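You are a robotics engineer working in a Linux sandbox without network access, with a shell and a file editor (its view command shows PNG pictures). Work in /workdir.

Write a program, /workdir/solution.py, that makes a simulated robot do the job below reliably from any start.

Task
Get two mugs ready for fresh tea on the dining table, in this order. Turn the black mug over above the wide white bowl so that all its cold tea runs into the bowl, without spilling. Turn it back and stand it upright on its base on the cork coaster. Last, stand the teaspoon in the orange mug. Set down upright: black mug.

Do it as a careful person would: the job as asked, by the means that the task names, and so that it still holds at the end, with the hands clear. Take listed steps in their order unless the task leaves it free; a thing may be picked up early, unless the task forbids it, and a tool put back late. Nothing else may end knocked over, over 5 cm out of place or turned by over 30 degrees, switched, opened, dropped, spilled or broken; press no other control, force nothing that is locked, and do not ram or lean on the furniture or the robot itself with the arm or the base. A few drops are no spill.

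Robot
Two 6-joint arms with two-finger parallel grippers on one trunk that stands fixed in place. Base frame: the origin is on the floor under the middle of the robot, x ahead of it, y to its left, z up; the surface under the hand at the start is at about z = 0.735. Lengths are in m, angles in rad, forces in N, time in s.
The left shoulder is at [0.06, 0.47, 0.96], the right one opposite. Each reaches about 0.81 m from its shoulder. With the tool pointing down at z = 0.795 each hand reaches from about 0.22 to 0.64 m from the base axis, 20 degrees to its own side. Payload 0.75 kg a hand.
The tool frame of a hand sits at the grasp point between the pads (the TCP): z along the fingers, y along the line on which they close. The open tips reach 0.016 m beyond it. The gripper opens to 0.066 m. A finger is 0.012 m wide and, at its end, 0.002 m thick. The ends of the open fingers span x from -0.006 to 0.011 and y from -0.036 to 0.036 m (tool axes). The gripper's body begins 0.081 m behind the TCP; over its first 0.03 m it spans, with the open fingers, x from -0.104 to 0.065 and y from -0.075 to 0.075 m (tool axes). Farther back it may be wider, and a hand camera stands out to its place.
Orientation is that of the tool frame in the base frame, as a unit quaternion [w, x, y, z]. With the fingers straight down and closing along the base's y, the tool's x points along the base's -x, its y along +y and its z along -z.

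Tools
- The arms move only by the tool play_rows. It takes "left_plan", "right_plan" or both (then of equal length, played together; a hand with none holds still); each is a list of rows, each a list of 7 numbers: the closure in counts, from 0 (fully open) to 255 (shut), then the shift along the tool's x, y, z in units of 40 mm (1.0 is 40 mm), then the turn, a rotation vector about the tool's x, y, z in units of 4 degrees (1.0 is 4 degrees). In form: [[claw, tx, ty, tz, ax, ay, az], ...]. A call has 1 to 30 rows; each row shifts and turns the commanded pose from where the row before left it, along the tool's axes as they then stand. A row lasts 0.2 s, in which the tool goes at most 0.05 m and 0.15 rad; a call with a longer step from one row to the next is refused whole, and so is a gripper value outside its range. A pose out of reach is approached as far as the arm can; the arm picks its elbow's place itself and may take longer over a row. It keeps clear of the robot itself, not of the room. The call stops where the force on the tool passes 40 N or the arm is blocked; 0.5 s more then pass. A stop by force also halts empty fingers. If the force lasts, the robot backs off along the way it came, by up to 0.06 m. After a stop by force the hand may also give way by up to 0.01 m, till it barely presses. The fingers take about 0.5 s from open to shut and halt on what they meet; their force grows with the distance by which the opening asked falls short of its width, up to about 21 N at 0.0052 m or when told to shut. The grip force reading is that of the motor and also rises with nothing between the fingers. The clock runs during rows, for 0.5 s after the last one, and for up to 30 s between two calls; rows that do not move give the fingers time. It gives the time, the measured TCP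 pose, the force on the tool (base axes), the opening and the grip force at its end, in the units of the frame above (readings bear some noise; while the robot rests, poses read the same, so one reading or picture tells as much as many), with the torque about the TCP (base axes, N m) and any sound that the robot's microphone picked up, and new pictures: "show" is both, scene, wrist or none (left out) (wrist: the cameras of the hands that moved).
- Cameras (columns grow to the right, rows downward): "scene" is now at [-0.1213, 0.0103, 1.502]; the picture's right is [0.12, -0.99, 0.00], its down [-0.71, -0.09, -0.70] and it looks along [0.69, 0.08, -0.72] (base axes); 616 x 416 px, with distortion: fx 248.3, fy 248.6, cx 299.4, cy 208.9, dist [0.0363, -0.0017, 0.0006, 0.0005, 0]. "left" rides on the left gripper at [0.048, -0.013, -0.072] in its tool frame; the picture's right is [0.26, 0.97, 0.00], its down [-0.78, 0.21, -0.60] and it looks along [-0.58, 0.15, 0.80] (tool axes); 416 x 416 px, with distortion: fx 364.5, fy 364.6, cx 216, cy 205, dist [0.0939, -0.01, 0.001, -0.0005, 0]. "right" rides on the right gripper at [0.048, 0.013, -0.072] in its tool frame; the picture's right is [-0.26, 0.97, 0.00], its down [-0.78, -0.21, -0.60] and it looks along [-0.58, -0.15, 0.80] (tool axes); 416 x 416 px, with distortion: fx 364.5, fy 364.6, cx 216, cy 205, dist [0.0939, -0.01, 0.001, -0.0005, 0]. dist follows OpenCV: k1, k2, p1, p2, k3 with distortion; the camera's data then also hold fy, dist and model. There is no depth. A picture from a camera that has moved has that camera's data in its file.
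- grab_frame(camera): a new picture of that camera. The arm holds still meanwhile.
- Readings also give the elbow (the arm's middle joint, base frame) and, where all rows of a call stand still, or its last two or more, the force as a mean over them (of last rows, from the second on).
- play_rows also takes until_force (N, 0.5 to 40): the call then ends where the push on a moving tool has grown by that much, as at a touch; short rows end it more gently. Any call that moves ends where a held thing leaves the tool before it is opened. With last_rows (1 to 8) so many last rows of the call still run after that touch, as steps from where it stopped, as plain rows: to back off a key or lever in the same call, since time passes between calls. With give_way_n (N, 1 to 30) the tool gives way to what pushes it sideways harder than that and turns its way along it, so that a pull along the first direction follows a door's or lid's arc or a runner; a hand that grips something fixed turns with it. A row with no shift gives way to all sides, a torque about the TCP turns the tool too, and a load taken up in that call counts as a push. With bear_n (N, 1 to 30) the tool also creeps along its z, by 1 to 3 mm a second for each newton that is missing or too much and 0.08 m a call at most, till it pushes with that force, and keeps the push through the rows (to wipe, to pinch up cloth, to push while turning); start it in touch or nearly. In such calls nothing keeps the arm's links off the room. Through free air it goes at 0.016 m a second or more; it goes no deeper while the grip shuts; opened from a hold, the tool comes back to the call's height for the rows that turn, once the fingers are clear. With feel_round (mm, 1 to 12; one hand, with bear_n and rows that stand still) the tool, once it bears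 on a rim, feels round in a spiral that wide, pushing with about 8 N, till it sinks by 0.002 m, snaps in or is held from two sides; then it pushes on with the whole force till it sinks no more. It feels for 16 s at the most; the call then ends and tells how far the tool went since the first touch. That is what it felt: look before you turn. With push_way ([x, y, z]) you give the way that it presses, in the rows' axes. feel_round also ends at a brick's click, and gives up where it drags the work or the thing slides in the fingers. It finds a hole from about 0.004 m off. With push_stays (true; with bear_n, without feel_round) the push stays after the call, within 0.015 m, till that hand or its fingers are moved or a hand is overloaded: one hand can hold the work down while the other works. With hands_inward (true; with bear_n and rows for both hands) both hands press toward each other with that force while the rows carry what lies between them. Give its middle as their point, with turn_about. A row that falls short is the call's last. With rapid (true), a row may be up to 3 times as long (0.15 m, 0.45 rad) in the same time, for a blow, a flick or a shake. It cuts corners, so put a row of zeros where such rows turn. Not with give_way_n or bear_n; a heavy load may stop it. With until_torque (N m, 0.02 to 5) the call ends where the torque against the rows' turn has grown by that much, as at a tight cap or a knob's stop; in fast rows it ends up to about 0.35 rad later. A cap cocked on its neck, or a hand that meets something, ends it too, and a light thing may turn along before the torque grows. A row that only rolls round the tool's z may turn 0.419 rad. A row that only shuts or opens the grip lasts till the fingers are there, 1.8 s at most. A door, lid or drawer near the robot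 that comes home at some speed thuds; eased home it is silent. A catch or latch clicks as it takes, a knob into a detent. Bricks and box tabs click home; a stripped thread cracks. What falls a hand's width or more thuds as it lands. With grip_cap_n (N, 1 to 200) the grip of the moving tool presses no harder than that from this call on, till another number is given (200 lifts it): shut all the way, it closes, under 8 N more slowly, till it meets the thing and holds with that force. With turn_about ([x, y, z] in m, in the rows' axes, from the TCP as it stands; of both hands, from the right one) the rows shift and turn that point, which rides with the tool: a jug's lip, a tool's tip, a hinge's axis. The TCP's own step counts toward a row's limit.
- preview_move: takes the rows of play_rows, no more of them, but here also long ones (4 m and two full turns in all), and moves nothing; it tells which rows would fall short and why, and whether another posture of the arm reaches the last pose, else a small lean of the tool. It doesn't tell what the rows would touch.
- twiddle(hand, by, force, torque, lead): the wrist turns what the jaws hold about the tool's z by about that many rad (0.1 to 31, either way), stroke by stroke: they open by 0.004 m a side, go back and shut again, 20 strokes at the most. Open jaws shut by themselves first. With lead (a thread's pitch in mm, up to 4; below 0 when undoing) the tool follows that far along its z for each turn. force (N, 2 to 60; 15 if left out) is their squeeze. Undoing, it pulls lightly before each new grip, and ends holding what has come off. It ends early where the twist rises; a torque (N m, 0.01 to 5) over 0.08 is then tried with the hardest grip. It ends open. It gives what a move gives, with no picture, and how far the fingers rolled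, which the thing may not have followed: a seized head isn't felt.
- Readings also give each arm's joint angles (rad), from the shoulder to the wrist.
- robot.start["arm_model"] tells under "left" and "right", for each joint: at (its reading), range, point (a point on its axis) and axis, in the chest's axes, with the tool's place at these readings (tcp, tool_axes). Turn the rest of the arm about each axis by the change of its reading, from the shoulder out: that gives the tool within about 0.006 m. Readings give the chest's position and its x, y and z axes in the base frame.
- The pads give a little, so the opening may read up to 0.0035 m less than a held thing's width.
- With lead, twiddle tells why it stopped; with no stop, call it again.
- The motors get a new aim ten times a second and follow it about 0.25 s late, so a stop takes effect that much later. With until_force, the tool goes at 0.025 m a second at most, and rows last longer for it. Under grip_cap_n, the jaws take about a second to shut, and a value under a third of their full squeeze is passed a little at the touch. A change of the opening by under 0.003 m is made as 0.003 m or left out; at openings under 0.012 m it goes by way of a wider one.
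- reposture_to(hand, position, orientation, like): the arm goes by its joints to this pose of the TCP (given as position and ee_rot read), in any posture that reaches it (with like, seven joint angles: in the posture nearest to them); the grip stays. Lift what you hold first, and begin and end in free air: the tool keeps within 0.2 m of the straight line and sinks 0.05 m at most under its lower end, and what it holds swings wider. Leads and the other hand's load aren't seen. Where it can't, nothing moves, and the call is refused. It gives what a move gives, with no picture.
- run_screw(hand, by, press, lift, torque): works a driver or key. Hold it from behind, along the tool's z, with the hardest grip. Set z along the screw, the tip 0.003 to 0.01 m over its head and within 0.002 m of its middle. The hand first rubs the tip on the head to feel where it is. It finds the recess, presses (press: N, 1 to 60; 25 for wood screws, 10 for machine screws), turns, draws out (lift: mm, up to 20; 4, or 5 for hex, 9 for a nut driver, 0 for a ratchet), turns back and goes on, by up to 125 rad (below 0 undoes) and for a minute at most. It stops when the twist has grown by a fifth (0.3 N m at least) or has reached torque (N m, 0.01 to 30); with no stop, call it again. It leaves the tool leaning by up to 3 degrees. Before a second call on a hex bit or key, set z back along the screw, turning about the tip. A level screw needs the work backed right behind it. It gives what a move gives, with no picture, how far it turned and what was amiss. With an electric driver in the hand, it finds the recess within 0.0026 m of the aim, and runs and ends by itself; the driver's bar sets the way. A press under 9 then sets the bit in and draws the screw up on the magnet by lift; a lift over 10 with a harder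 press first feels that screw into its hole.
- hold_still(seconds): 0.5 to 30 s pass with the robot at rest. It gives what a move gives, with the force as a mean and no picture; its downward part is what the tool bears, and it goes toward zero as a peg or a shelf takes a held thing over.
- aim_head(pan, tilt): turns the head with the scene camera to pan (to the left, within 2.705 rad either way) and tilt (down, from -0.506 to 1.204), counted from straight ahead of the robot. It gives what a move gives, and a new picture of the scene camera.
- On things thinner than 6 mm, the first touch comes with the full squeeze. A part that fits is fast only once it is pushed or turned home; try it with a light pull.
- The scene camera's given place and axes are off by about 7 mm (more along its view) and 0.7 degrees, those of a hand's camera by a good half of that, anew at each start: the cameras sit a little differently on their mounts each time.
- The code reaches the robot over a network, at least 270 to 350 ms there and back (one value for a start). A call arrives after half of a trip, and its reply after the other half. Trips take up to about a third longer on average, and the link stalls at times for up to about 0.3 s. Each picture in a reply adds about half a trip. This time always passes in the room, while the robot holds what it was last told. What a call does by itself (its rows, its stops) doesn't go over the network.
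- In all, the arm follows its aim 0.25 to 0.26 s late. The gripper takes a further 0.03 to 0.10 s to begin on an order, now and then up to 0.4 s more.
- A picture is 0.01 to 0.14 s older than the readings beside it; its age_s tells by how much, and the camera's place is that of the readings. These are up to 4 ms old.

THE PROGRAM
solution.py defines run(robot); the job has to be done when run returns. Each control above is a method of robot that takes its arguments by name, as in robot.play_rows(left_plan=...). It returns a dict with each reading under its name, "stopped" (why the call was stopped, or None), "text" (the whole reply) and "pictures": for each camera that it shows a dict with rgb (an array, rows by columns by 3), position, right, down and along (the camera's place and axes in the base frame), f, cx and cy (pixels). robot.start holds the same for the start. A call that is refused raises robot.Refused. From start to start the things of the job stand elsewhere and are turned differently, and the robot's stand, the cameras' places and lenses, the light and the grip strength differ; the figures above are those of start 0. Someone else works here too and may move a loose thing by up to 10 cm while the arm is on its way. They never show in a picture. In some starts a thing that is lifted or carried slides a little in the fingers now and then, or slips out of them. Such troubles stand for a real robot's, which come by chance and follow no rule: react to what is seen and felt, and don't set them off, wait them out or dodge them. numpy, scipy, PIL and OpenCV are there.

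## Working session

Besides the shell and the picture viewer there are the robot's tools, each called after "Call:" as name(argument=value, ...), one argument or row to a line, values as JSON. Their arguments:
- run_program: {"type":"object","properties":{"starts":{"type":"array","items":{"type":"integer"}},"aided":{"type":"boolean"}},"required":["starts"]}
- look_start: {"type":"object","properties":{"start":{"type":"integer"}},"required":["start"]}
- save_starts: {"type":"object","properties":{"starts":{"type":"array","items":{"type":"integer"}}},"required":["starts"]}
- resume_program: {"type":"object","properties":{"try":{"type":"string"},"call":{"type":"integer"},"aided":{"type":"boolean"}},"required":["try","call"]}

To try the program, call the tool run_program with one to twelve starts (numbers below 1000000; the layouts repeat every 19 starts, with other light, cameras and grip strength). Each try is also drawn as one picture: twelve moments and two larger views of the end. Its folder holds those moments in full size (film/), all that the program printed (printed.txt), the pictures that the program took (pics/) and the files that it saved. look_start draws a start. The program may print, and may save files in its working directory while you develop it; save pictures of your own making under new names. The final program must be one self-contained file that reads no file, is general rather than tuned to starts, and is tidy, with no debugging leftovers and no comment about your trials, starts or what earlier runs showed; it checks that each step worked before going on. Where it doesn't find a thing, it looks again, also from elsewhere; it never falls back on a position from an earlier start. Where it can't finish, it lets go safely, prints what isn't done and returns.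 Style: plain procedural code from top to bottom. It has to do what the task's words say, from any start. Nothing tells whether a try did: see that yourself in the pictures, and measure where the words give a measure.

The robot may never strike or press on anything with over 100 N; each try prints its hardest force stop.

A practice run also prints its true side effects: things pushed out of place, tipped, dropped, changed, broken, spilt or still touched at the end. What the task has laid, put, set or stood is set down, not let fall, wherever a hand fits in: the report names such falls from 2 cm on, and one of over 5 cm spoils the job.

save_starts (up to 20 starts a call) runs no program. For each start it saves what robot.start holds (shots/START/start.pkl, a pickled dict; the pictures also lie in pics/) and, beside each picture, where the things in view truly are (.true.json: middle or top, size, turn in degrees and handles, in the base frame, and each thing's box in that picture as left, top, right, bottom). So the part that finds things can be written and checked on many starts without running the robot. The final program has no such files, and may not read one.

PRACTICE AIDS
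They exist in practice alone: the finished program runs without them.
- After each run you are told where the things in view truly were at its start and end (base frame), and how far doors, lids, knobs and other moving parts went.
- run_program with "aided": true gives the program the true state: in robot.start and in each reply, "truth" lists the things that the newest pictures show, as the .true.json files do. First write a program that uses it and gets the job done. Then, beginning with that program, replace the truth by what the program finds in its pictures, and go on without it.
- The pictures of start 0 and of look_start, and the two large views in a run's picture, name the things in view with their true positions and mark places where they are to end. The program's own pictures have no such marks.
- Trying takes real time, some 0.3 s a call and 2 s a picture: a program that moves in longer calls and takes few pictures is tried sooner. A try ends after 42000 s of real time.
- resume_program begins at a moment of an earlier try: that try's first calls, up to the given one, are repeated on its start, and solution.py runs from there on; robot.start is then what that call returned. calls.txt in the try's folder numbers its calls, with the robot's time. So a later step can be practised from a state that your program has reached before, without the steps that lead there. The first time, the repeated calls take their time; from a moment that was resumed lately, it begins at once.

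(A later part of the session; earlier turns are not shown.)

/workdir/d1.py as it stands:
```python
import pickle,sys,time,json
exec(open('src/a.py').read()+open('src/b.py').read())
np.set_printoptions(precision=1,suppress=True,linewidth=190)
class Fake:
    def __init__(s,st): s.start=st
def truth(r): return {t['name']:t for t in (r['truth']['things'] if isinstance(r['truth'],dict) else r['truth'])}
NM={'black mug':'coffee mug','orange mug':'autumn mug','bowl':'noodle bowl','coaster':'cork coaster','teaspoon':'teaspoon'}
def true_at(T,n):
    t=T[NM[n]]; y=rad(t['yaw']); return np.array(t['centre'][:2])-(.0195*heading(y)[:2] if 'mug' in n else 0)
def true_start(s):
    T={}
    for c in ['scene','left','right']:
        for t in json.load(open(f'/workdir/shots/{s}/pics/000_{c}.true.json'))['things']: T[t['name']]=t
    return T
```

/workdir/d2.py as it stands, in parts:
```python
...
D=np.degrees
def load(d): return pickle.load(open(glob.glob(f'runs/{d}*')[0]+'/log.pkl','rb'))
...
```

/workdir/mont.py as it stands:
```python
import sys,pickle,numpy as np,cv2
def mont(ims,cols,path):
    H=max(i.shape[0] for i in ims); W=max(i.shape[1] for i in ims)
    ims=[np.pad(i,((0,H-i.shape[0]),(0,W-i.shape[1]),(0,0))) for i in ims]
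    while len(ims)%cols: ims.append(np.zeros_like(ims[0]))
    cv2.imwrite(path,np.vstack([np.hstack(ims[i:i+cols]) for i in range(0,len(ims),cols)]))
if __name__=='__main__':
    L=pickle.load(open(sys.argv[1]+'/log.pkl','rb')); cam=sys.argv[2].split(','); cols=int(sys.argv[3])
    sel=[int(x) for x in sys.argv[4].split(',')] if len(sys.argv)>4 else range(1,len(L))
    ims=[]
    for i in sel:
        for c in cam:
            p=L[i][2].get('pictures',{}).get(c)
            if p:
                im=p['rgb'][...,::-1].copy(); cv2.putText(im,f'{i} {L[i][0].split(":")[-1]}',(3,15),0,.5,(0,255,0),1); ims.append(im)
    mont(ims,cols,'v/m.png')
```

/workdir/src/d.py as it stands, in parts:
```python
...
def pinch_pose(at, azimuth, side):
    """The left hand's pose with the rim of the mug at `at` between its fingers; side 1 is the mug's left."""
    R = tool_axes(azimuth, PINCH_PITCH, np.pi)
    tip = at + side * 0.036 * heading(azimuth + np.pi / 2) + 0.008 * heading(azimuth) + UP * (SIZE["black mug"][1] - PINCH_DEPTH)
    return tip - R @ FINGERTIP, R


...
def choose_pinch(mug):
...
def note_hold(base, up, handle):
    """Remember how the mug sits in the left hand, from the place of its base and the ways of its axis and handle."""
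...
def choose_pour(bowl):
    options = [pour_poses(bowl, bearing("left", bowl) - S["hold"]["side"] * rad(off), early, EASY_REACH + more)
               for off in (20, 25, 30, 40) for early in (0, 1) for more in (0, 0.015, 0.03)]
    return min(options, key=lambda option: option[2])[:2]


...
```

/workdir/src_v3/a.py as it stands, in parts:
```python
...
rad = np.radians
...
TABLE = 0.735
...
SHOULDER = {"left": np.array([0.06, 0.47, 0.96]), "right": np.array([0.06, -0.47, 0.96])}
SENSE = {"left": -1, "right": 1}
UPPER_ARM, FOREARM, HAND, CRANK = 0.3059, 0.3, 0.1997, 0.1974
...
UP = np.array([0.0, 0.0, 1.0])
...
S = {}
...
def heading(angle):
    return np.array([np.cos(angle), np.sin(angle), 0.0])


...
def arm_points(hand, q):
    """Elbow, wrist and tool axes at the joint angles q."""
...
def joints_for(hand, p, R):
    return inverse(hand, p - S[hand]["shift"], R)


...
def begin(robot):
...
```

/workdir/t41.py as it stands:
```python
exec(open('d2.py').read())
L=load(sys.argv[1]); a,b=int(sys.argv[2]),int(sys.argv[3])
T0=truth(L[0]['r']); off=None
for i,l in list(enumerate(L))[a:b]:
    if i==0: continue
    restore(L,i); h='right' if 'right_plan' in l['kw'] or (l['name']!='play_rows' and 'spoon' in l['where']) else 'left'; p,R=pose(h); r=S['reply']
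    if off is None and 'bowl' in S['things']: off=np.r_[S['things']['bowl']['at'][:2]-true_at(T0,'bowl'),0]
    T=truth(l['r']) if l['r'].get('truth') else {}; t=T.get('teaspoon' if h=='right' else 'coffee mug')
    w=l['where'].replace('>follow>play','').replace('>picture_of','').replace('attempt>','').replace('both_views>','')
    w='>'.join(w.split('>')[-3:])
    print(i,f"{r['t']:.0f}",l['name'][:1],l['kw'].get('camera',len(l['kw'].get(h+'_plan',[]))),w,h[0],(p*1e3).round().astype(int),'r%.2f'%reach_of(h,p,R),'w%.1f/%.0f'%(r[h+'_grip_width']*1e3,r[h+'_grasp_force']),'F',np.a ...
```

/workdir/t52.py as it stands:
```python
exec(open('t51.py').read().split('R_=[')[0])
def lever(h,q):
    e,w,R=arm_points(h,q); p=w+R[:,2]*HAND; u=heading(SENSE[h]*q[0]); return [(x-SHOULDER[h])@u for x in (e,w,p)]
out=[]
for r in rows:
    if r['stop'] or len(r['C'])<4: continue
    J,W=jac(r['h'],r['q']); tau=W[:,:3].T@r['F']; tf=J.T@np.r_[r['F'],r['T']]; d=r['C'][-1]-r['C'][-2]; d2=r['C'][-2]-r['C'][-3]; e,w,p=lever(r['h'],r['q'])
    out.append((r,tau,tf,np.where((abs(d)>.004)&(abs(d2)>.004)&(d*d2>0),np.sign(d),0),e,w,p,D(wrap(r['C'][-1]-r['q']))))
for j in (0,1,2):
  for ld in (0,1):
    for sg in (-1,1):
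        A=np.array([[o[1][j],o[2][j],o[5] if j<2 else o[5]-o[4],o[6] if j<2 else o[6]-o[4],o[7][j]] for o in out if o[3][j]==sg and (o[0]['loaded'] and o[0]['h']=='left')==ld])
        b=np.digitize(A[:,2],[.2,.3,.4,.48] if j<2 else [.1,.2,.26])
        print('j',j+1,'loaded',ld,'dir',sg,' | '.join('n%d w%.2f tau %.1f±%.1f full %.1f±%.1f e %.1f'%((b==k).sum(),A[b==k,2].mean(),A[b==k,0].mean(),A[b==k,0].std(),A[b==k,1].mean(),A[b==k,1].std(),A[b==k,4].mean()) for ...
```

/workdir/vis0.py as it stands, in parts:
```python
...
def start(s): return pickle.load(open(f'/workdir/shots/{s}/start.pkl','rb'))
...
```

```bash
cd /workdir; for f in t49.py t50.py t53.py t54.py t40.py; do echo "## $f"; cat $f; done
```

```text
## t49.py
exec(open('d2.py').read())
np.set_printoptions(precision=2,suppress=True,linewidth=220)
def jac(h,q):
    p,R=forward(h,q); J=np.zeros((6,6))
    for k in range(6):
        d=np.zeros(6); d[k]=1e-5; p2,R2=forward(h,q+d); J[:3,k]=(p2-p)/1e-5; J[3:,k]=to_vector(R2@R.T)/1e-5
    return J
if __name__=='__main__' and len(sys.argv)>3:
  L=load(sys.argv[1]); a,b=int(sys.argv[2]),int(sys.argv[3]); h='left'; qp=None
  for i,l in list(enumerate(L))[a:b]:
    if 'left_plan' not in l['kw']: continue
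    restore(L,i); r=S['reply']; q=joints(h)-S[h]['offset']; W=np.r_[r[h+'_ft_force'],r[h+'_wrist_torque']]; tau=jac(h,q).T@W
    qa=inverse(h,*S[h]['aim'])
    print(i,l['where'].replace('>follow>play','')[-18:].ljust(18),len(l['kw']['left_plan']),'q',D(q).round(0),'dq',D(q-qp).round(0) if qp is not None else '','tau',tau,'c-q',D(wrap(qa-q)).round(1),'F %.0f'%np.linalg.norm(W[:3]),(r['stopped'] or '')[8:18]); qp=q
## t50.py
exec(open('d2.py').read())
np.set_printoptions(precision=2,suppress=True,linewidth=220)
rows=[]
for d in sorted(glob.glob('runs/01[2-9]*')):
    L=pickle.load(open(d+'/log.pkl','rb')); r={}; r.update(L[0]['r'])
    for i,l in enumerate(L[:-1]):
        prev=dict(r); r={**r,**l['r']}
        if l['name']!='play_rows': continue
        h='left' if 'left_plan' in l['kw'] else 'right'; st=L[i+1]['S'][h]
        q=np.delete(np.array(r[h+'_joint angles']),2); q0=np.delete(np.array(prev[h+'_joint angles']),2)
        p,R=l['S'][h]['aim']; C=[inverse(h,p,R)]
        for row in l['kw'][h+'_plan']:
            p=p+R@np.array(row[1:4])*.04; R=R@to_matrix(np.array(row[4:])*rad(4)); C.append(C[-1]+wrap(inverse(h,p,R)-C[-1]))
        rows.append(dict(run=d[5:],i=i,h=h,q=q,q0=q0,C=np.array(C),F=np.array(r[h+'_ft_force']),T=np.array(r[h+'_wrist_torque']),loaded=len(l['S'][h]['load'])>0,stop=r['stopped'],where=l['where'],dt=r['t']-prev['t']))
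pickle.dump(rows,open('calls.pkl','wb')); print(len(rows))
## t53.py
exec(open('t51.py').read().split('R_=[')[0])
np.set_printoptions(precision=1,linewidth=250)
n=0
for r in rows:
    if r['stop'] and 'force' in r['stop'] and r['h']=='left' and not (r['run'][:3]=='016' and r['i']>44):
        k=int(r['stop'].split('row ')[1].split()[0]); print(r['run'],r['i'],r['where'][-40:],'row',k,'q0',D(r['q0'][1:3]),'q',D(r['q'][1:3]))
        print('    c2',D(r['C'][:k+2,1])); print('    c3',D(r['C'][:k+2,2]))
## t54.py
exec(open('t52.py').read().split('out=[]')[0])
def g2(h,q,loaded):
    e,w,p=lever(h,q); return 9.81*(.79*.72*e+.32*(e+.33*(w-e))+.41*(e+.82*(w-e))+.115*(w+.2*(p-w))+.8*(w+.45*(p-w))+(.3*(w+1.15*(p-w)) if loaded else 0))
out=[]
for r in rows:
    ld=r['loaded'] and r['h']=='left'; c=r['C'][-1]
    if r['stop']:
        if 'force' not in r['stop'] or r['h']=='right': continue
        c=r['C'][int(r['stop'].split('row ')[1].split()[0])-1]
    err=D(c[1]-r['q'][1]); J,W=jac(r['h'],r['q']); tau=W[:,:3].T@r['F']
    if err<-1.5 and g2(r['h'],r['q'],ld)>10.6: out.append((g2(r['h'],r['q'],ld),r['run'],r['i'],r['h'][0],ld,err,tau[1],tau[2],D(r['q'][1]-r['q0'][1]),D(r['q'][1:3]),lever(r['h'],r['q'])[1:],'STOP' if r['stop'] else '',r['where'].replace('>follow>play','')[-22:]))
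for o in sorted(out,key=lambda o:o[0]):
    if not (o[1][:3]=='016' and o[2]>44 and o[-2]): print('%.1f %s %d %s %d err %.1f tau %.1f %.1f dq %.1f'%o[:9],o[9].round(),np.round(o[10],2),*o[11:])
## t40.py
exec(open('d2.py').read())
for r in sys.argv[1:]:
    L=load(r); print(r)
    for i,l in enumerate(L):
        if l['name']!='play_rows' or 'left_plan' not in l['kw'] or not len(l['S']['left']['load']): continue
        restore(L,i); p,R=pose('left'); q=joints('left'); qa=inverse('left',*S['left']['aim'])+S['left']['offset']; F=np.array(S['reply']['left_ft_force'])
        print(i,f"{S['reply']['t']:.0f}",l['where'].replace('>follow>play','')[:38].ljust(38),'r %.3f lev %.2f z %.3f tilt %3.0f'%(reach_of('left',p,R),np.linalg.norm((p-SHOULDER['left'])[:2]),p[2],D(np.arccos((R@S['hold']['up'])[2]))),'q23',D(q[1:3]),'cmd-q',D(wrap(qa-q))[1:3],'|F| %.0f'%np.linalg.norm(F),S['reply']['stopped'] or '')
```

```bash
cd /workdir; cat > t55.py <<'EOF'
exec(open('d2.py').read())
np.set_printoptions(precision=0,suppress=True,linewidth=220)
def g2(q):
    e,w,R=arm_points('left',q); p=w+R[:,2]*HAND; u=heading(SENSE['left']*q[0]); f=lambda x:(x-SHOULDER['left'])@u
    return 9.81*(.857*f(e)+.929*f(w)+.728*f(p))
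def setup(s):
    global pose
    begin(Fake(pickle.load(open(f'shots/{s}/start.pkl','rb')))); T=true_start(s); S['clutter']=np.ones((70,150))
    for n in NM: S['things'][n]=dict(at=np.r_[true_at(T,n),TABLE],angle=rad(T[NM[n]]['yaw']+(90 if n=='teaspoon' else 0)))
    mug=S['things']['black mug']; az,side=choose_pinch(mug); p,R=pinch_pose(mug['at'],az,side); base=mug['at']
    _pose=pose; pose=lambda h:(p,R); S['hold']=dict(side=side); note_hold(base,UP,heading(mug['angle'])); pose=_pose; del S['things']['black mug']
    return p,R,side
if __name__=='__main__' and len(sys.argv)>1:
  for s in map(int,sys.argv[1:]):
    p,R,side=setup(s); b=S['things']['bowl']['at']; P,tl=choose_pour(b)[:2]; Q=np.unwrap(np.array([joints_for('left',*x) for x in P]),axis=0)
    print(s,'side',side,'d %.3f'%np.linalg.norm((b-SHOULDER['left'])[:2]),'pinch g2 %.1f'%g2(joints_for('left',p,R)),'bowl',b[:2]*1e3)
    print(' tilt',D(tl[::3]))
    for k in range(6): print('   q%d'%(k+1),D(Q[::3,k]))
    print('   g2',np.array([g2(q) for q in Q[::3]])*10); print('    z',np.array([x[0][2] for x in P[::3]])*1e3)
EOF
python t55.py 12 16 0 3; python t40.py 016_start12 | head -30
```

```text
12 side 1 d 0.680 pinch g2 8.3 bowl [551.  -1.]
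 tilt [  0.  10.  20.  31.  42.  53.  62.  71.  80.  89.  98. 108. 120. 132. 143. 154. 163.]
   q1 [38. 37. 37. 36. 36. 36. 36. 36. 36. 37. 37. 38. 38. 39. 40. 41. 42.]
   q2 [35. 36. 38. 40. 42. 45. 46. 48. 49. 48. 48. 49. 53. 55. 57. 62. 62.]
   q3 [65. 65. 65. 65. 65. 65. 65. 65. 67. 73. 77. 81. 83. 83. 80. 73. 69.]
   q4 [ 13.  19.  27.  38.  54.  74.  88. 102. 115. 128. 137. 146. 152. 156. 160. 163. 166.]
   q5 [58. 50. 42. 35. 29. 26. 26. 27. 30. 35. 41. 51. 63. 73. 81. 87. 91.]
   q6 [ 150.  134.  116.   95.   69.   39.   15.  -10.  -34.  -58.  -79.  -98. -115. -129. -142. -153. -164.]
   g2 [108. 110. 113. 115. 118. 120. 121. 122. 122. 120. 117. 116. 115. 114. 114. 117. 118.]
    z [ 940.  943.  944.  946.  946.  944.  943.  939.  940.  940.  939.  934.  929.  939.  951.  964. 1002.]
16 side 1 d 0.689 pinch g2 8.9 bowl [537. -27.]
 tilt [  0.  10.  20.  31.  42.  53.  62.  71.  80.  89.  98. 108. 120. 132. 143. 154. 163.]
   q1 [40. 40. 39. 39. 38. 38. 38. 39. 39. 39. 40. 40. 41. 42. 43. 44. 45.]
   q2 [35. 36. 38. 41. 45. 48. 50. 50. 51. 51. 52. 53. 54. 56. 59. 62. 62.]
   q3 [65. 65. 65. 63. 60. 59. 59. 59. 64. 69. 74. 78. 80. 80. 78. 71. 69.]
   q4 [ 13.  19.  27.  37.  50.  68.  81.  93. 113. 128. 138. 146. 152. 156. 160. 163. 166.]
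   q5 [58. 50. 42. 36. 31. 27. 26. 26. 29. 35. 41. 51. 62. 72. 80. 85. 91.]
   q6 [ 150.  134.  116.   96.   73.   46.   22.    0.  -32.  -58.  -79.  -99. -115. -129. -141. -152. -164.]
   g2 [108. 110. 113. 117. 120. 123. 124. 125. 124. 122. 120. 118. 116. 116. 116. 118. 118.]
    z [ 940.  943.  944.  946.  946.  944.  944.  953.  937.  925.  919.  918.  926.  939.  951.  972. 1002.]
0 side 1 d 0.607 pinch g2 9.5 bowl [419. -19.]
 tilt [  0.   6.  12.  18.  25.  32.  44.  57.  70.  83.  96. 108. 120. 132. 143. 154. 163.]
   q1 [47. 46. 46. 46. 46. 46. 46. 45. 45. 45. 45. 45. 45. 46. 47. 49. 50.]
   q2 [35. 35. 35. 35. 36. 37. 38. 38. 36. 36. 38. 42. 45. 47. 50. 53. 55.]
   q3 [ 65.  65.  65.  65.  65.  65.  65.  70.  81.  90.  97. 100. 102. 102. 100.  95.  88.]
   q4 [ 15.  17.  20.  22.  24.  28.  40.  59.  91. 118. 133. 142. 146. 150. 153. 157. 161.]
   q5 [ 59.  57.  55.  53.  50.  47.  40.  33.  31.  38.  50.  64.  76.  86.  94. 100. 104.]
   q6 [ 142.  130.  117.  104.   91.   77.   57.   28.  -15.  -54.  -81. -101. -117. -130. -142. -153. -163.]
   g2 [107. 108. 109. 109. 110. 111. 114. 114. 110. 106. 104. 102. 101. 100. 101. 103. 107.]
    z [940. 943. 945. 947. 948. 950. 960. 963. 958. 949. 939. 926. 926. 939. 951. 967. 989.]
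3 side 1 d 0.646 pinch g2 7.8 bowl [479. -22.]
 tilt [  0.   6.  12.  18.  25.  32.  44.  57.  70.  83.  96. 108. 120. 132. 143. 154. 163.]
   q1 [43. 43. 43. 42. 43. 43. 43. 43. 43. 43. 43. 43. 44. 45. 46. 47. 48.]
   q2 [35. 35. 35. 35. 36. 37. 39. 42. 42. 41. 42. 44. 48. 51. 53. 57. 60.]
   q3 [65. 65. 65. 65. 65. 65. 65. 65. 70. 80. 87. 92. 93. 93. 91. 85. 76.]
   q4 [ 13.  15.  17.  19.  21.  25.  36.  54.  85. 120. 139. 148. 153. 157. 160. 162. 166.]
   q5 [58. 56. 53. 51. 48. 44. 35. 28. 25. 31. 43. 56. 69. 79. 87. 93. 96.]
   q6 [ 149.  136.  124.  111.   98.   84.   63.   36.   -6.  -52.  -82. -102. -118. -131. -144. -155. -165.]
   g2 [108. 108. 109. 110. 111. 112. 115. 118. 117. 114. 111. 109. 108. 108. 108. 111. 114.]
    z [940. 943. 945. 947. 948. 948. 948. 951. 951. 948. 943. 935. 929. 939. 951. 967. 989.]
016_start12
14 27 attempt>empty_mug>pick_up_mug>go_strai r 0.403 lev 0.46 z 0.855 tilt   1 q23 [ 19.9 108. ] cmd-q [-2.3 -0.2] |F| 15 
16 32 attempt>empty_mug>carry>rise>go_straig r 0.424 lev 0.46 z 0.933 tilt   1 q23 [ 12.3 102.5] cmd-q [-2.3 -0.8] |F| 12 
17 34 attempt>empty_mug>carry                r 0.540 lev 0.59 z 0.939 tilt   0 q23 [34.7 65.3] cmd-q [ 0.3 -0.8] |F| 24 
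18 35 attempt>empty_mug>carry>go_straight    r 0.541 lev 0.60 z 0.938 tilt   0 q23 [35.2 64.7] cmd-q [-0.  -0.2] |F| 22 
21 38 attempt>empty_mug                      r 0.541 lev 0.65 z 0.941 tilt  24 q23 [39.  64.7] cmd-q [-0.3 -0.4] |F| 22 
24 41 attempt>empty_mug                      r 0.552 lev 0.70 z 0.944 tilt  46 q23 [45.9 59.8] cmd-q [-0.1 -0.6] |F| 24 
27 47 attempt>empty_mug                      r 0.535 lev 0.71 z 0.924 tilt  81 q23 [50.9 67.2] cmd-q [-2.6  0.1] |F| 13 
28 48 attempt>empty_mug                      r 0.518 lev 0.70 z 0.915 tilt  91 q23 [50.6 73.7] cmd-q [-0.1  0.2] |F| 18 stopped in row 6 (left hand): the force on the tool passed its limit at 40 N (the readings are from after the stop); the commanded pose is now the measured one
30 52 attempt>recover>relax                  r 0.520 lev 0.70 z 0.916 tilt  92 q23 [50.8 73.1] cmd-q [-0.1  0.4] |F| 19 
33 57 attempt>recover>turn_back              r 0.542 lev 0.71 z 0.915 tilt  68 q23 [50.4 64.3] cmd-q [-0.1  0.2] |F| 2 stopped in row 10 (left hand): the force on the tool passed its limit at 40 N (the readings are from after the stop); the commanded pose is now the measured one
35 60 attempt>recover>relax                  r 0.542 lev 0.71 z 0.914 tilt  68 q23 [50.4 64.4] cmd-q [ 0. -0.] |F| 0 
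38 64 attempt>recover>turn_back              r 0.539 lev 0.71 z 0.902 tilt  65 q23 [50.4 65.8] cmd-q [-0.2  0.2] |F| 12 stopped in row 3 (left hand): the force on the tool passed its limit at 40 N (the readings are from after the stop); the commanded pose is now the measured one
40 67 attempt>recover>relax                  r 0.539 lev 0.71 z 0.902 tilt  65 q23 [50.4 65.7] cmd-q [ 0. -0.] |F| 9 
43 71 attempt>recover>turn_back              r 0.539 lev 0.70 z 0.899 tilt  63 q23 [50.4 65.8] cmd-q [-0.1  0.1] |F| 4 stopped in row 3 (left hand): the force on the tool passed its limit at 40 N (the readings are from after the stop); the commanded pose is now the measured one
45 74 attempt>recover>relax                  r 0.539 lev 0.70 z 0.898 tilt  63 q23 [50.4 65.9] cmd-q [ 0.  -0.1] |F| 1 
48 78 attempt>recover>turn_back              r 0.540 lev 0.70 z 0.894 tilt  59 q23 [50.2 65.3] cmd-q [-0.1  0.1] |F| 10 stopped in row 5 (left hand): the force on the tool passed its limit at 40 N (the readings are from after the stop); the commanded pose is now the measured one
50 81 attempt>recover>relax                  r 0.540 lev 0.70 z 0.894 tilt  59 q23 [50.2 65.4] cmd-q [ 0. -0.] |F| 5 
53 85 attempt>recover>turn_back              r 0.539 lev 0.70 z 0.891 tilt  57 q23 [50.1 65.7] cmd-q [-0.1  0.1] |F| 2 stopped in row 4 (left hand): the force on the tool passed its limit at 40 N (the readings are from after the stop); the commanded pose is now the measured one
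55 88 attempt>recover>relax                  r 0.539 lev 0.70 z 0.891 tilt  57 q23 [50.1 65.7] cmd-q [-0.  0.] |F| 3 
58 92 attempt>recover>turn_back              r 0.539 lev 0.70 z 0.886 tilt  54 q23 [50.1 65.8] cmd-q [-0.2  0.2] |F| 5 stopped in row 4 (left hand): the force on the tool passed its limit at 40 N (the readings are from after the stop); the commanded pose is now the measured one
60 95 attempt>recover>relax                  r 0.539 lev 0.70 z 0.886 tilt  54 q23 [50.1 65.9] cmd-q [0. 0.] |F| 0 
63 99 attempt>recover>turn_back              r 0.539 lev 0.69 z 0.883 tilt  51 q23 [49.8 65.7] cmd-q [-0.1  0. ] |F| 8 stopped in row 4 (left hand): the force on the tool passed its limit at 40 N (the readings are from after the stop); the commanded pose is now the measured one
65 102 attempt>put_everything_down>recover>re r 0.538 lev 0.69 z 0.882 tilt  51 q23 [49.8 66. ] cmd-q [ 0.  -0.2] |F| 8 
68 106 attempt>put_everything_down>recover>tu r 0.540 lev 0.69 z 0.880 tilt  47 q23 [49.7 65.3] cmd-q [-0.1  0.1] |F| 7 stopped in row 5 (left hand): the force on the tool passed its limit at 40 N (the readings are from after the stop); the commanded pose is now the measured one
70 110 attempt>recover>relax                  r 0.539 lev 0.69 z 0.879 tilt  47 q23 [49.7 65.5] cmd-q [ 0.  -0.1] |F| 5 
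73 114 attempt>recover>turn_back              r 0.539 lev 0.69 z 0.875 tilt  44 q23 [49.4 65.5] cmd-q [-0.1  0.1] |F| 1 stopped in row 4 (left hand): the force on the tool passed its limit at 40 N (the readings are from after the stop); the commanded pose is now the measured one
75 117 attempt>recover>relax                  r 0.539 lev 0.69 z 0.875 tilt  44 q23 [49.4 65.6] cmd-q [ 0. -0.] |F| 3 
78 121 attempt>recover>turn_back              r 0.539 lev 0.68 z 0.872 tilt  41 q23 [49.  65.8] cmd-q [-0.1  0. ] |F| 6 stopped in row 4 (left hand): the force on the tool passed its limit at 40 N (the readings are from after the stop); the commanded pose is now the measured one
80 124 attempt>recover>relax                  r 0.539 lev 0.68 z 0.872 tilt  41 q23 [49.  65.9] cmd-q [ 0. -0.] |F| 7 
```

```bash
cd /workdir; cat > t56.py <<'EOF'
import pickle,numpy as np,collections
rows=pickle.load(open('calls.pkl','rb')); D=np.degrees
np.set_printoptions(precision=0,suppress=True)
by=collections.defaultdict(list)
for r in rows:
    if r['run'][:3] in('012',) : continue
    if r['run'] in('016_start12','016_start16') and r['i']>27: continue
    by[r['h'][0]+' '+r['where'].replace('>follow>play','').replace('attempt>','')].append((np.linalg.norm(r['F']),r['run'],r['i'],D(r['q0'][1:3]),D(r['q'][1:3]),bool(r['stop'])))
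for k,v in sorted(by.items(),key=lambda kv:-max(x[0] for x in kv[1]))[:16]:
    v.sort(key=lambda x:-x[0]); print(k,len(v),'stops',sum(x[5] for x in v)); print('     ',*['%.0f %s:%d %s>%s'%x[:5] for x in v[:3]],sep='  ')
EOF
python t56.py; python t41.py 016_start14 8 40
```

```text
r stand_spoon>pick_up_spoon>swing 55 stops 0
       34 014_start5:220 [26. 66.]>[42. 35.]  30 014_start5:221 [42. 35.]>[47. 24.]  29 014_start5:121 [27. 65.]>[33. 50.]
r stand_spoon>pick_up_spoon>go_straight 144 stops 8
       34 014_start5:258 [43. 54.]>[43. 55.]  32 014_start5:124 [35. 44.]>[54. 31.]  31 015_start6:120 [  6. 120.]>[ 19. 122.]
l stand_mug>put_mug_on_coaster>carry 18 stops 0
       32 014_start11:39 [32. 66.]>[46. 45.]  26 016_start13:38 [32. 66.]>[35. 66.]  26 015_start1:38 [31. 67.]>[35. 65.]
l stand_mug>put_mug_on_coaster>set_mug_down>lower_to_touch 154 stops 0
       30 015_start3:52 [49. 57.]>[50. 57.]  28 015_start1:52 [48. 60.]>[48. 60.]  28 016_start13:47 [47. 61.]>[48. 61.]
l stand_mug>put_mug_on_coaster>go_straight 41 stops 0
       30 015_start3:42 [31. 73.]>[39. 57.]  29 015_start1:44 [45. 61.]>[45. 63.]  29 015_start3:43 [39. 57.]>[47. 53.]
l empty_mug 114 stops 0
       29 015_start8:27 [43. 65.]>[47. 72.]  28 015_start3:27 [40. 65.]>[43. 78.]  27 016_start18:24 [36. 65.]>[36. 74.]
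l empty_mug>carry>go_straight 20 stops 0
       28 014_start7:18 [35. 64.]>[35. 65.]  28 016_start13:18 [35. 65.]>[35. 65.]  27 014_start5:63 [34. 66.]>[35. 65.]
r stand_spoon>pick_up_spoon>lower_to_touch 85 stops 0
       28 015_start9:82 [ 32. 110.]>[ 32. 110.]  28 015_start3:88 [ 20. 134.]>[ 20. 134.]  27 016_start10:108 [ 24. 131.]>[ 24. 131.]
l stand_mug>put_mug_on_coaster>set_mug_down>go_straight 20 stops 0
       27 015_start1:48 [44. 63.]>[47. 59.]  27 016_start14:70 [46. 56.]>[49. 55.]  19 015_start6:46 [32. 84.]>[37. 81.]
l empty_mug>carry 20 stops 0
       27 015_start3:17 [  8. 108.]>[35. 66.]  26 014_start2:17 [32. 71.]>[35. 65.]  25 015_start8:17 [17. 95.]>[35. 64.]
r recover>relax 15 stops 0
       26 014_start5:227 [56. 25.]>[56. 25.]  12 014_start5:129 [54. 31.]>[54. 31.]  10 016_start15:21 [-16. 118.]>[-16. 118.]
l empty_mug>turn_back 54 stops 0
       26 015_start4:33 [48. 81.]>[43. 65.]  24 016_start18:34 [35. 65.]>[32. 65.]  24 015_start1:33 [39. 96.]>[34. 64.]
l empty_mug>pick_up_mug>swing 29 stops 0
       25 016_start14:29 [33. 66.]>[32. 67.]  22 014_start5:30 [25. 80.]>[23. 82.]  22 014_start2:5 [-27.  98.]>[32. 67.]
r recover>set_claw>play 15 stops 0
       25 014_start5:228 [56. 25.]>[56. 25.]  10 014_start5:130 [54. 31.]>[54. 31.]  9 016_start15:22 [-16. 118.]>[-16. 118.]
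r stand_spoon>go_straight 56 stops 0
       23 016_start15:117 [29. 70.]>[37. 69.]  22 015_start9:88 [30. 71.]>[39. 68.]  22 016_start17:91 [29. 72.]>[39. 67.]
r stand_spoon>release>go_straight 17 stops 0
       22 016_start14:117 [50. 73.]>[44. 76.]  22 016_start17:97 [50. 72.]>[41. 81.]  22 016_start15:123 [48. 74.]>[40. 81.]
8 20 p 4 empty_mug>pick_up_mug>go_straight l [472 186 863] r0.50 w65.9/0 F [ 3 -1  6] T [418 189 781] y-148 t 0 
9 20 g left empty_mug>pick_up_mug>wrist_view l [472 186 863] r0.50 w65.9/0 F [ 3 -1  6] T [418 189 781] y-148 t 0 
10 20 g scene empty_mug>pick_up_mug>scene_view l [472 186 863] r0.50 w65.9/0 F [ 3 -1  6] T [418 189 781] y-148 t 0 
11 22 p 1 empty_mug>pick_up_mug>go_straight l [473 187 852] r0.50 w31.8/0 F [-1  0  5] T [418 189 781] y-148 t 0 
12 24 p 5 empty_mug>pick_up_mug>go_straight l [473 187 814] r0.50 w31.8/0 F [1 0 6] T [418 189 781] y-148 t 0 
13 26 p 3 pick_up_mug>set_claw>play l [472 187 813] r0.50 w7.4/33 F [-9  5  6] T [417 194 782] y-153 t 1 
14 28 p 5 empty_mug>pick_up_mug>go_straight l [472 191 854] r0.50 w7.8/34 F [  1   0 -13] T [417 198 823] y-154 t 1 
15 30 p 8 empty_mug>watch>swing r [ 203 -311 1018] r0.29 w65.9/0 F [8 6 6] T [ 397 -241  740] y153 t 0 
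16 33 p 4 carry>rise>go_straight l [472 190 942] r0.52 w0.0/26 F [-10   4  -3] T [490 124 783] y-149 t 12 in row 4 (left hand): the held thing left the tool; 
17 35 h 0 recover l [473 190 942] r0.52 w0.0/26 F [-10   4  -2] T [497 130 781] y-154 t 0 
18 36 p 1 recover>relax l [473 190 942] r0.52 w0.0/25 F [0 0 2] T [497 130 781] y-154 t 0 
19 38 p 3 recover>set_claw>play l [474 190 942] r0.52 w38.1/0 F [ 0 -1  0] T [497 130 781] y-154 t 0 
20 39 p 1 recover>relax r [ 202 -310 1015] r0.29 w65.9/0 F [-3 -6 -6] T [ 397 -241  740] y153 t 0 
21 40 p 3 recover>set_claw>play r [ 202 -310 1016] r0.29 w65.9/0 F [-5 -4 -2] T [ 397 -241  740] y153 t 0 
22 42 p 3 park>rise>go_straight l [473 190 995] r0.54 w38.1/0 F [ 1 -2 -7] T [497 130 781] y-154 t 0 
23 45 p 14 recover>park>swing l [ 265  472 1153] r0.44 w65.9/0 F [10 -1  8] T [497 130 781] y-154 t 0 
24 48 p 8 recover>park>swing r [ 274 -467 1144] r0.44 w65.9/0 F [ -9   1 -10] T [ 397 -241  740] y153 t 0 
25 48 g scene pick_up_mug>search>scene_view l [ 264  472 1151] r0.44 w65.9/0 F [10 -1  6] T [497 130 781] y-154 t 0 
26 54 p 23 empty_mug>pick_up_mug>swing l [541 150 953] r0.54 w65.9/0 F [-18  11  -2] T [497 130 781] y-154 t 0 
27 54 g left empty_mug>pick_up_mug>wrist_view l [541 150 953] r0.54 w65.9/0 F [-18  11  -2] T [497 130 781] y-154 t 0 
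28 54 g scene empty_mug>pick_up_mug>scene_view l [541 150 953] r0.54 w65.9/0 F [-18  11  -2] T [497 130 781] y-154 t 0 
29 56 p 1 empty_mug>pick_up_mug>swing l [546 160 960] r0.54 w65.9/0 F [ 22 -13   1] T [497 130 781] y-154 t 0 
30 56 g left empty_mug>pick_up_mug>wrist_view l [546 161 960] r0.54 w65.9/0 F [ 22 -13   1] T [497 130 781] y-154 t 0 
31 56 g scene empty_mug>pick_up_mug>scene_view l [546 161 960] r0.54 w65.9/0 F [ 22 -13   1] T [497 130 781] y-154 t 0 
32 59 p 5 empty_mug>pick_up_mug>go_straight l [548 161 867] r0.51 w65.9/0 F [2 0 6] T [497 130 781] y-154 t 0 
33 59 g left empty_mug>pick_up_mug>wrist_view l [548 161 866] r0.51 w65.9/0 F [2 0 6] T [497 130 781] y-154 t 0 
34 59 g scene empty_mug>pick_up_mug>scene_view l [548 161 866] r0.51 w65.9/0 F [2 0 6] T [497 130 781] y-154 t 0 
35 61 p 1 empty_mug>pick_up_mug>go_straight l [548 162 852] r0.51 w31.8/0 F [ 2 -2  6] T [497 130 781] y-154 t 0 
36 63 p 5 empty_mug>pick_up_mug>go_straight l [547 161 813] r0.51 w31.8/0 F [ 4 -1  6] T [497 130 781] y-154 t 0 
37 65 p 3 pick_up_mug>set_claw>play l [548 160 813] r0.51 w6.7/33 F [ 6 -4  9] T [497 132 782] y-155 t 1 
38 67 p 5 empty_mug>pick_up_mug>go_straight l [546 161 853] r0.51 w6.3/33 F [  0  -1 -12] T [496 134 819] y-155 t 1 
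39 69 p 8 empty_mug>watch>swing r [ 205 -311 1020] r0.29 w65.9/0 F [7 7 6] T [ 397 -241  740] y153 t 0 
```

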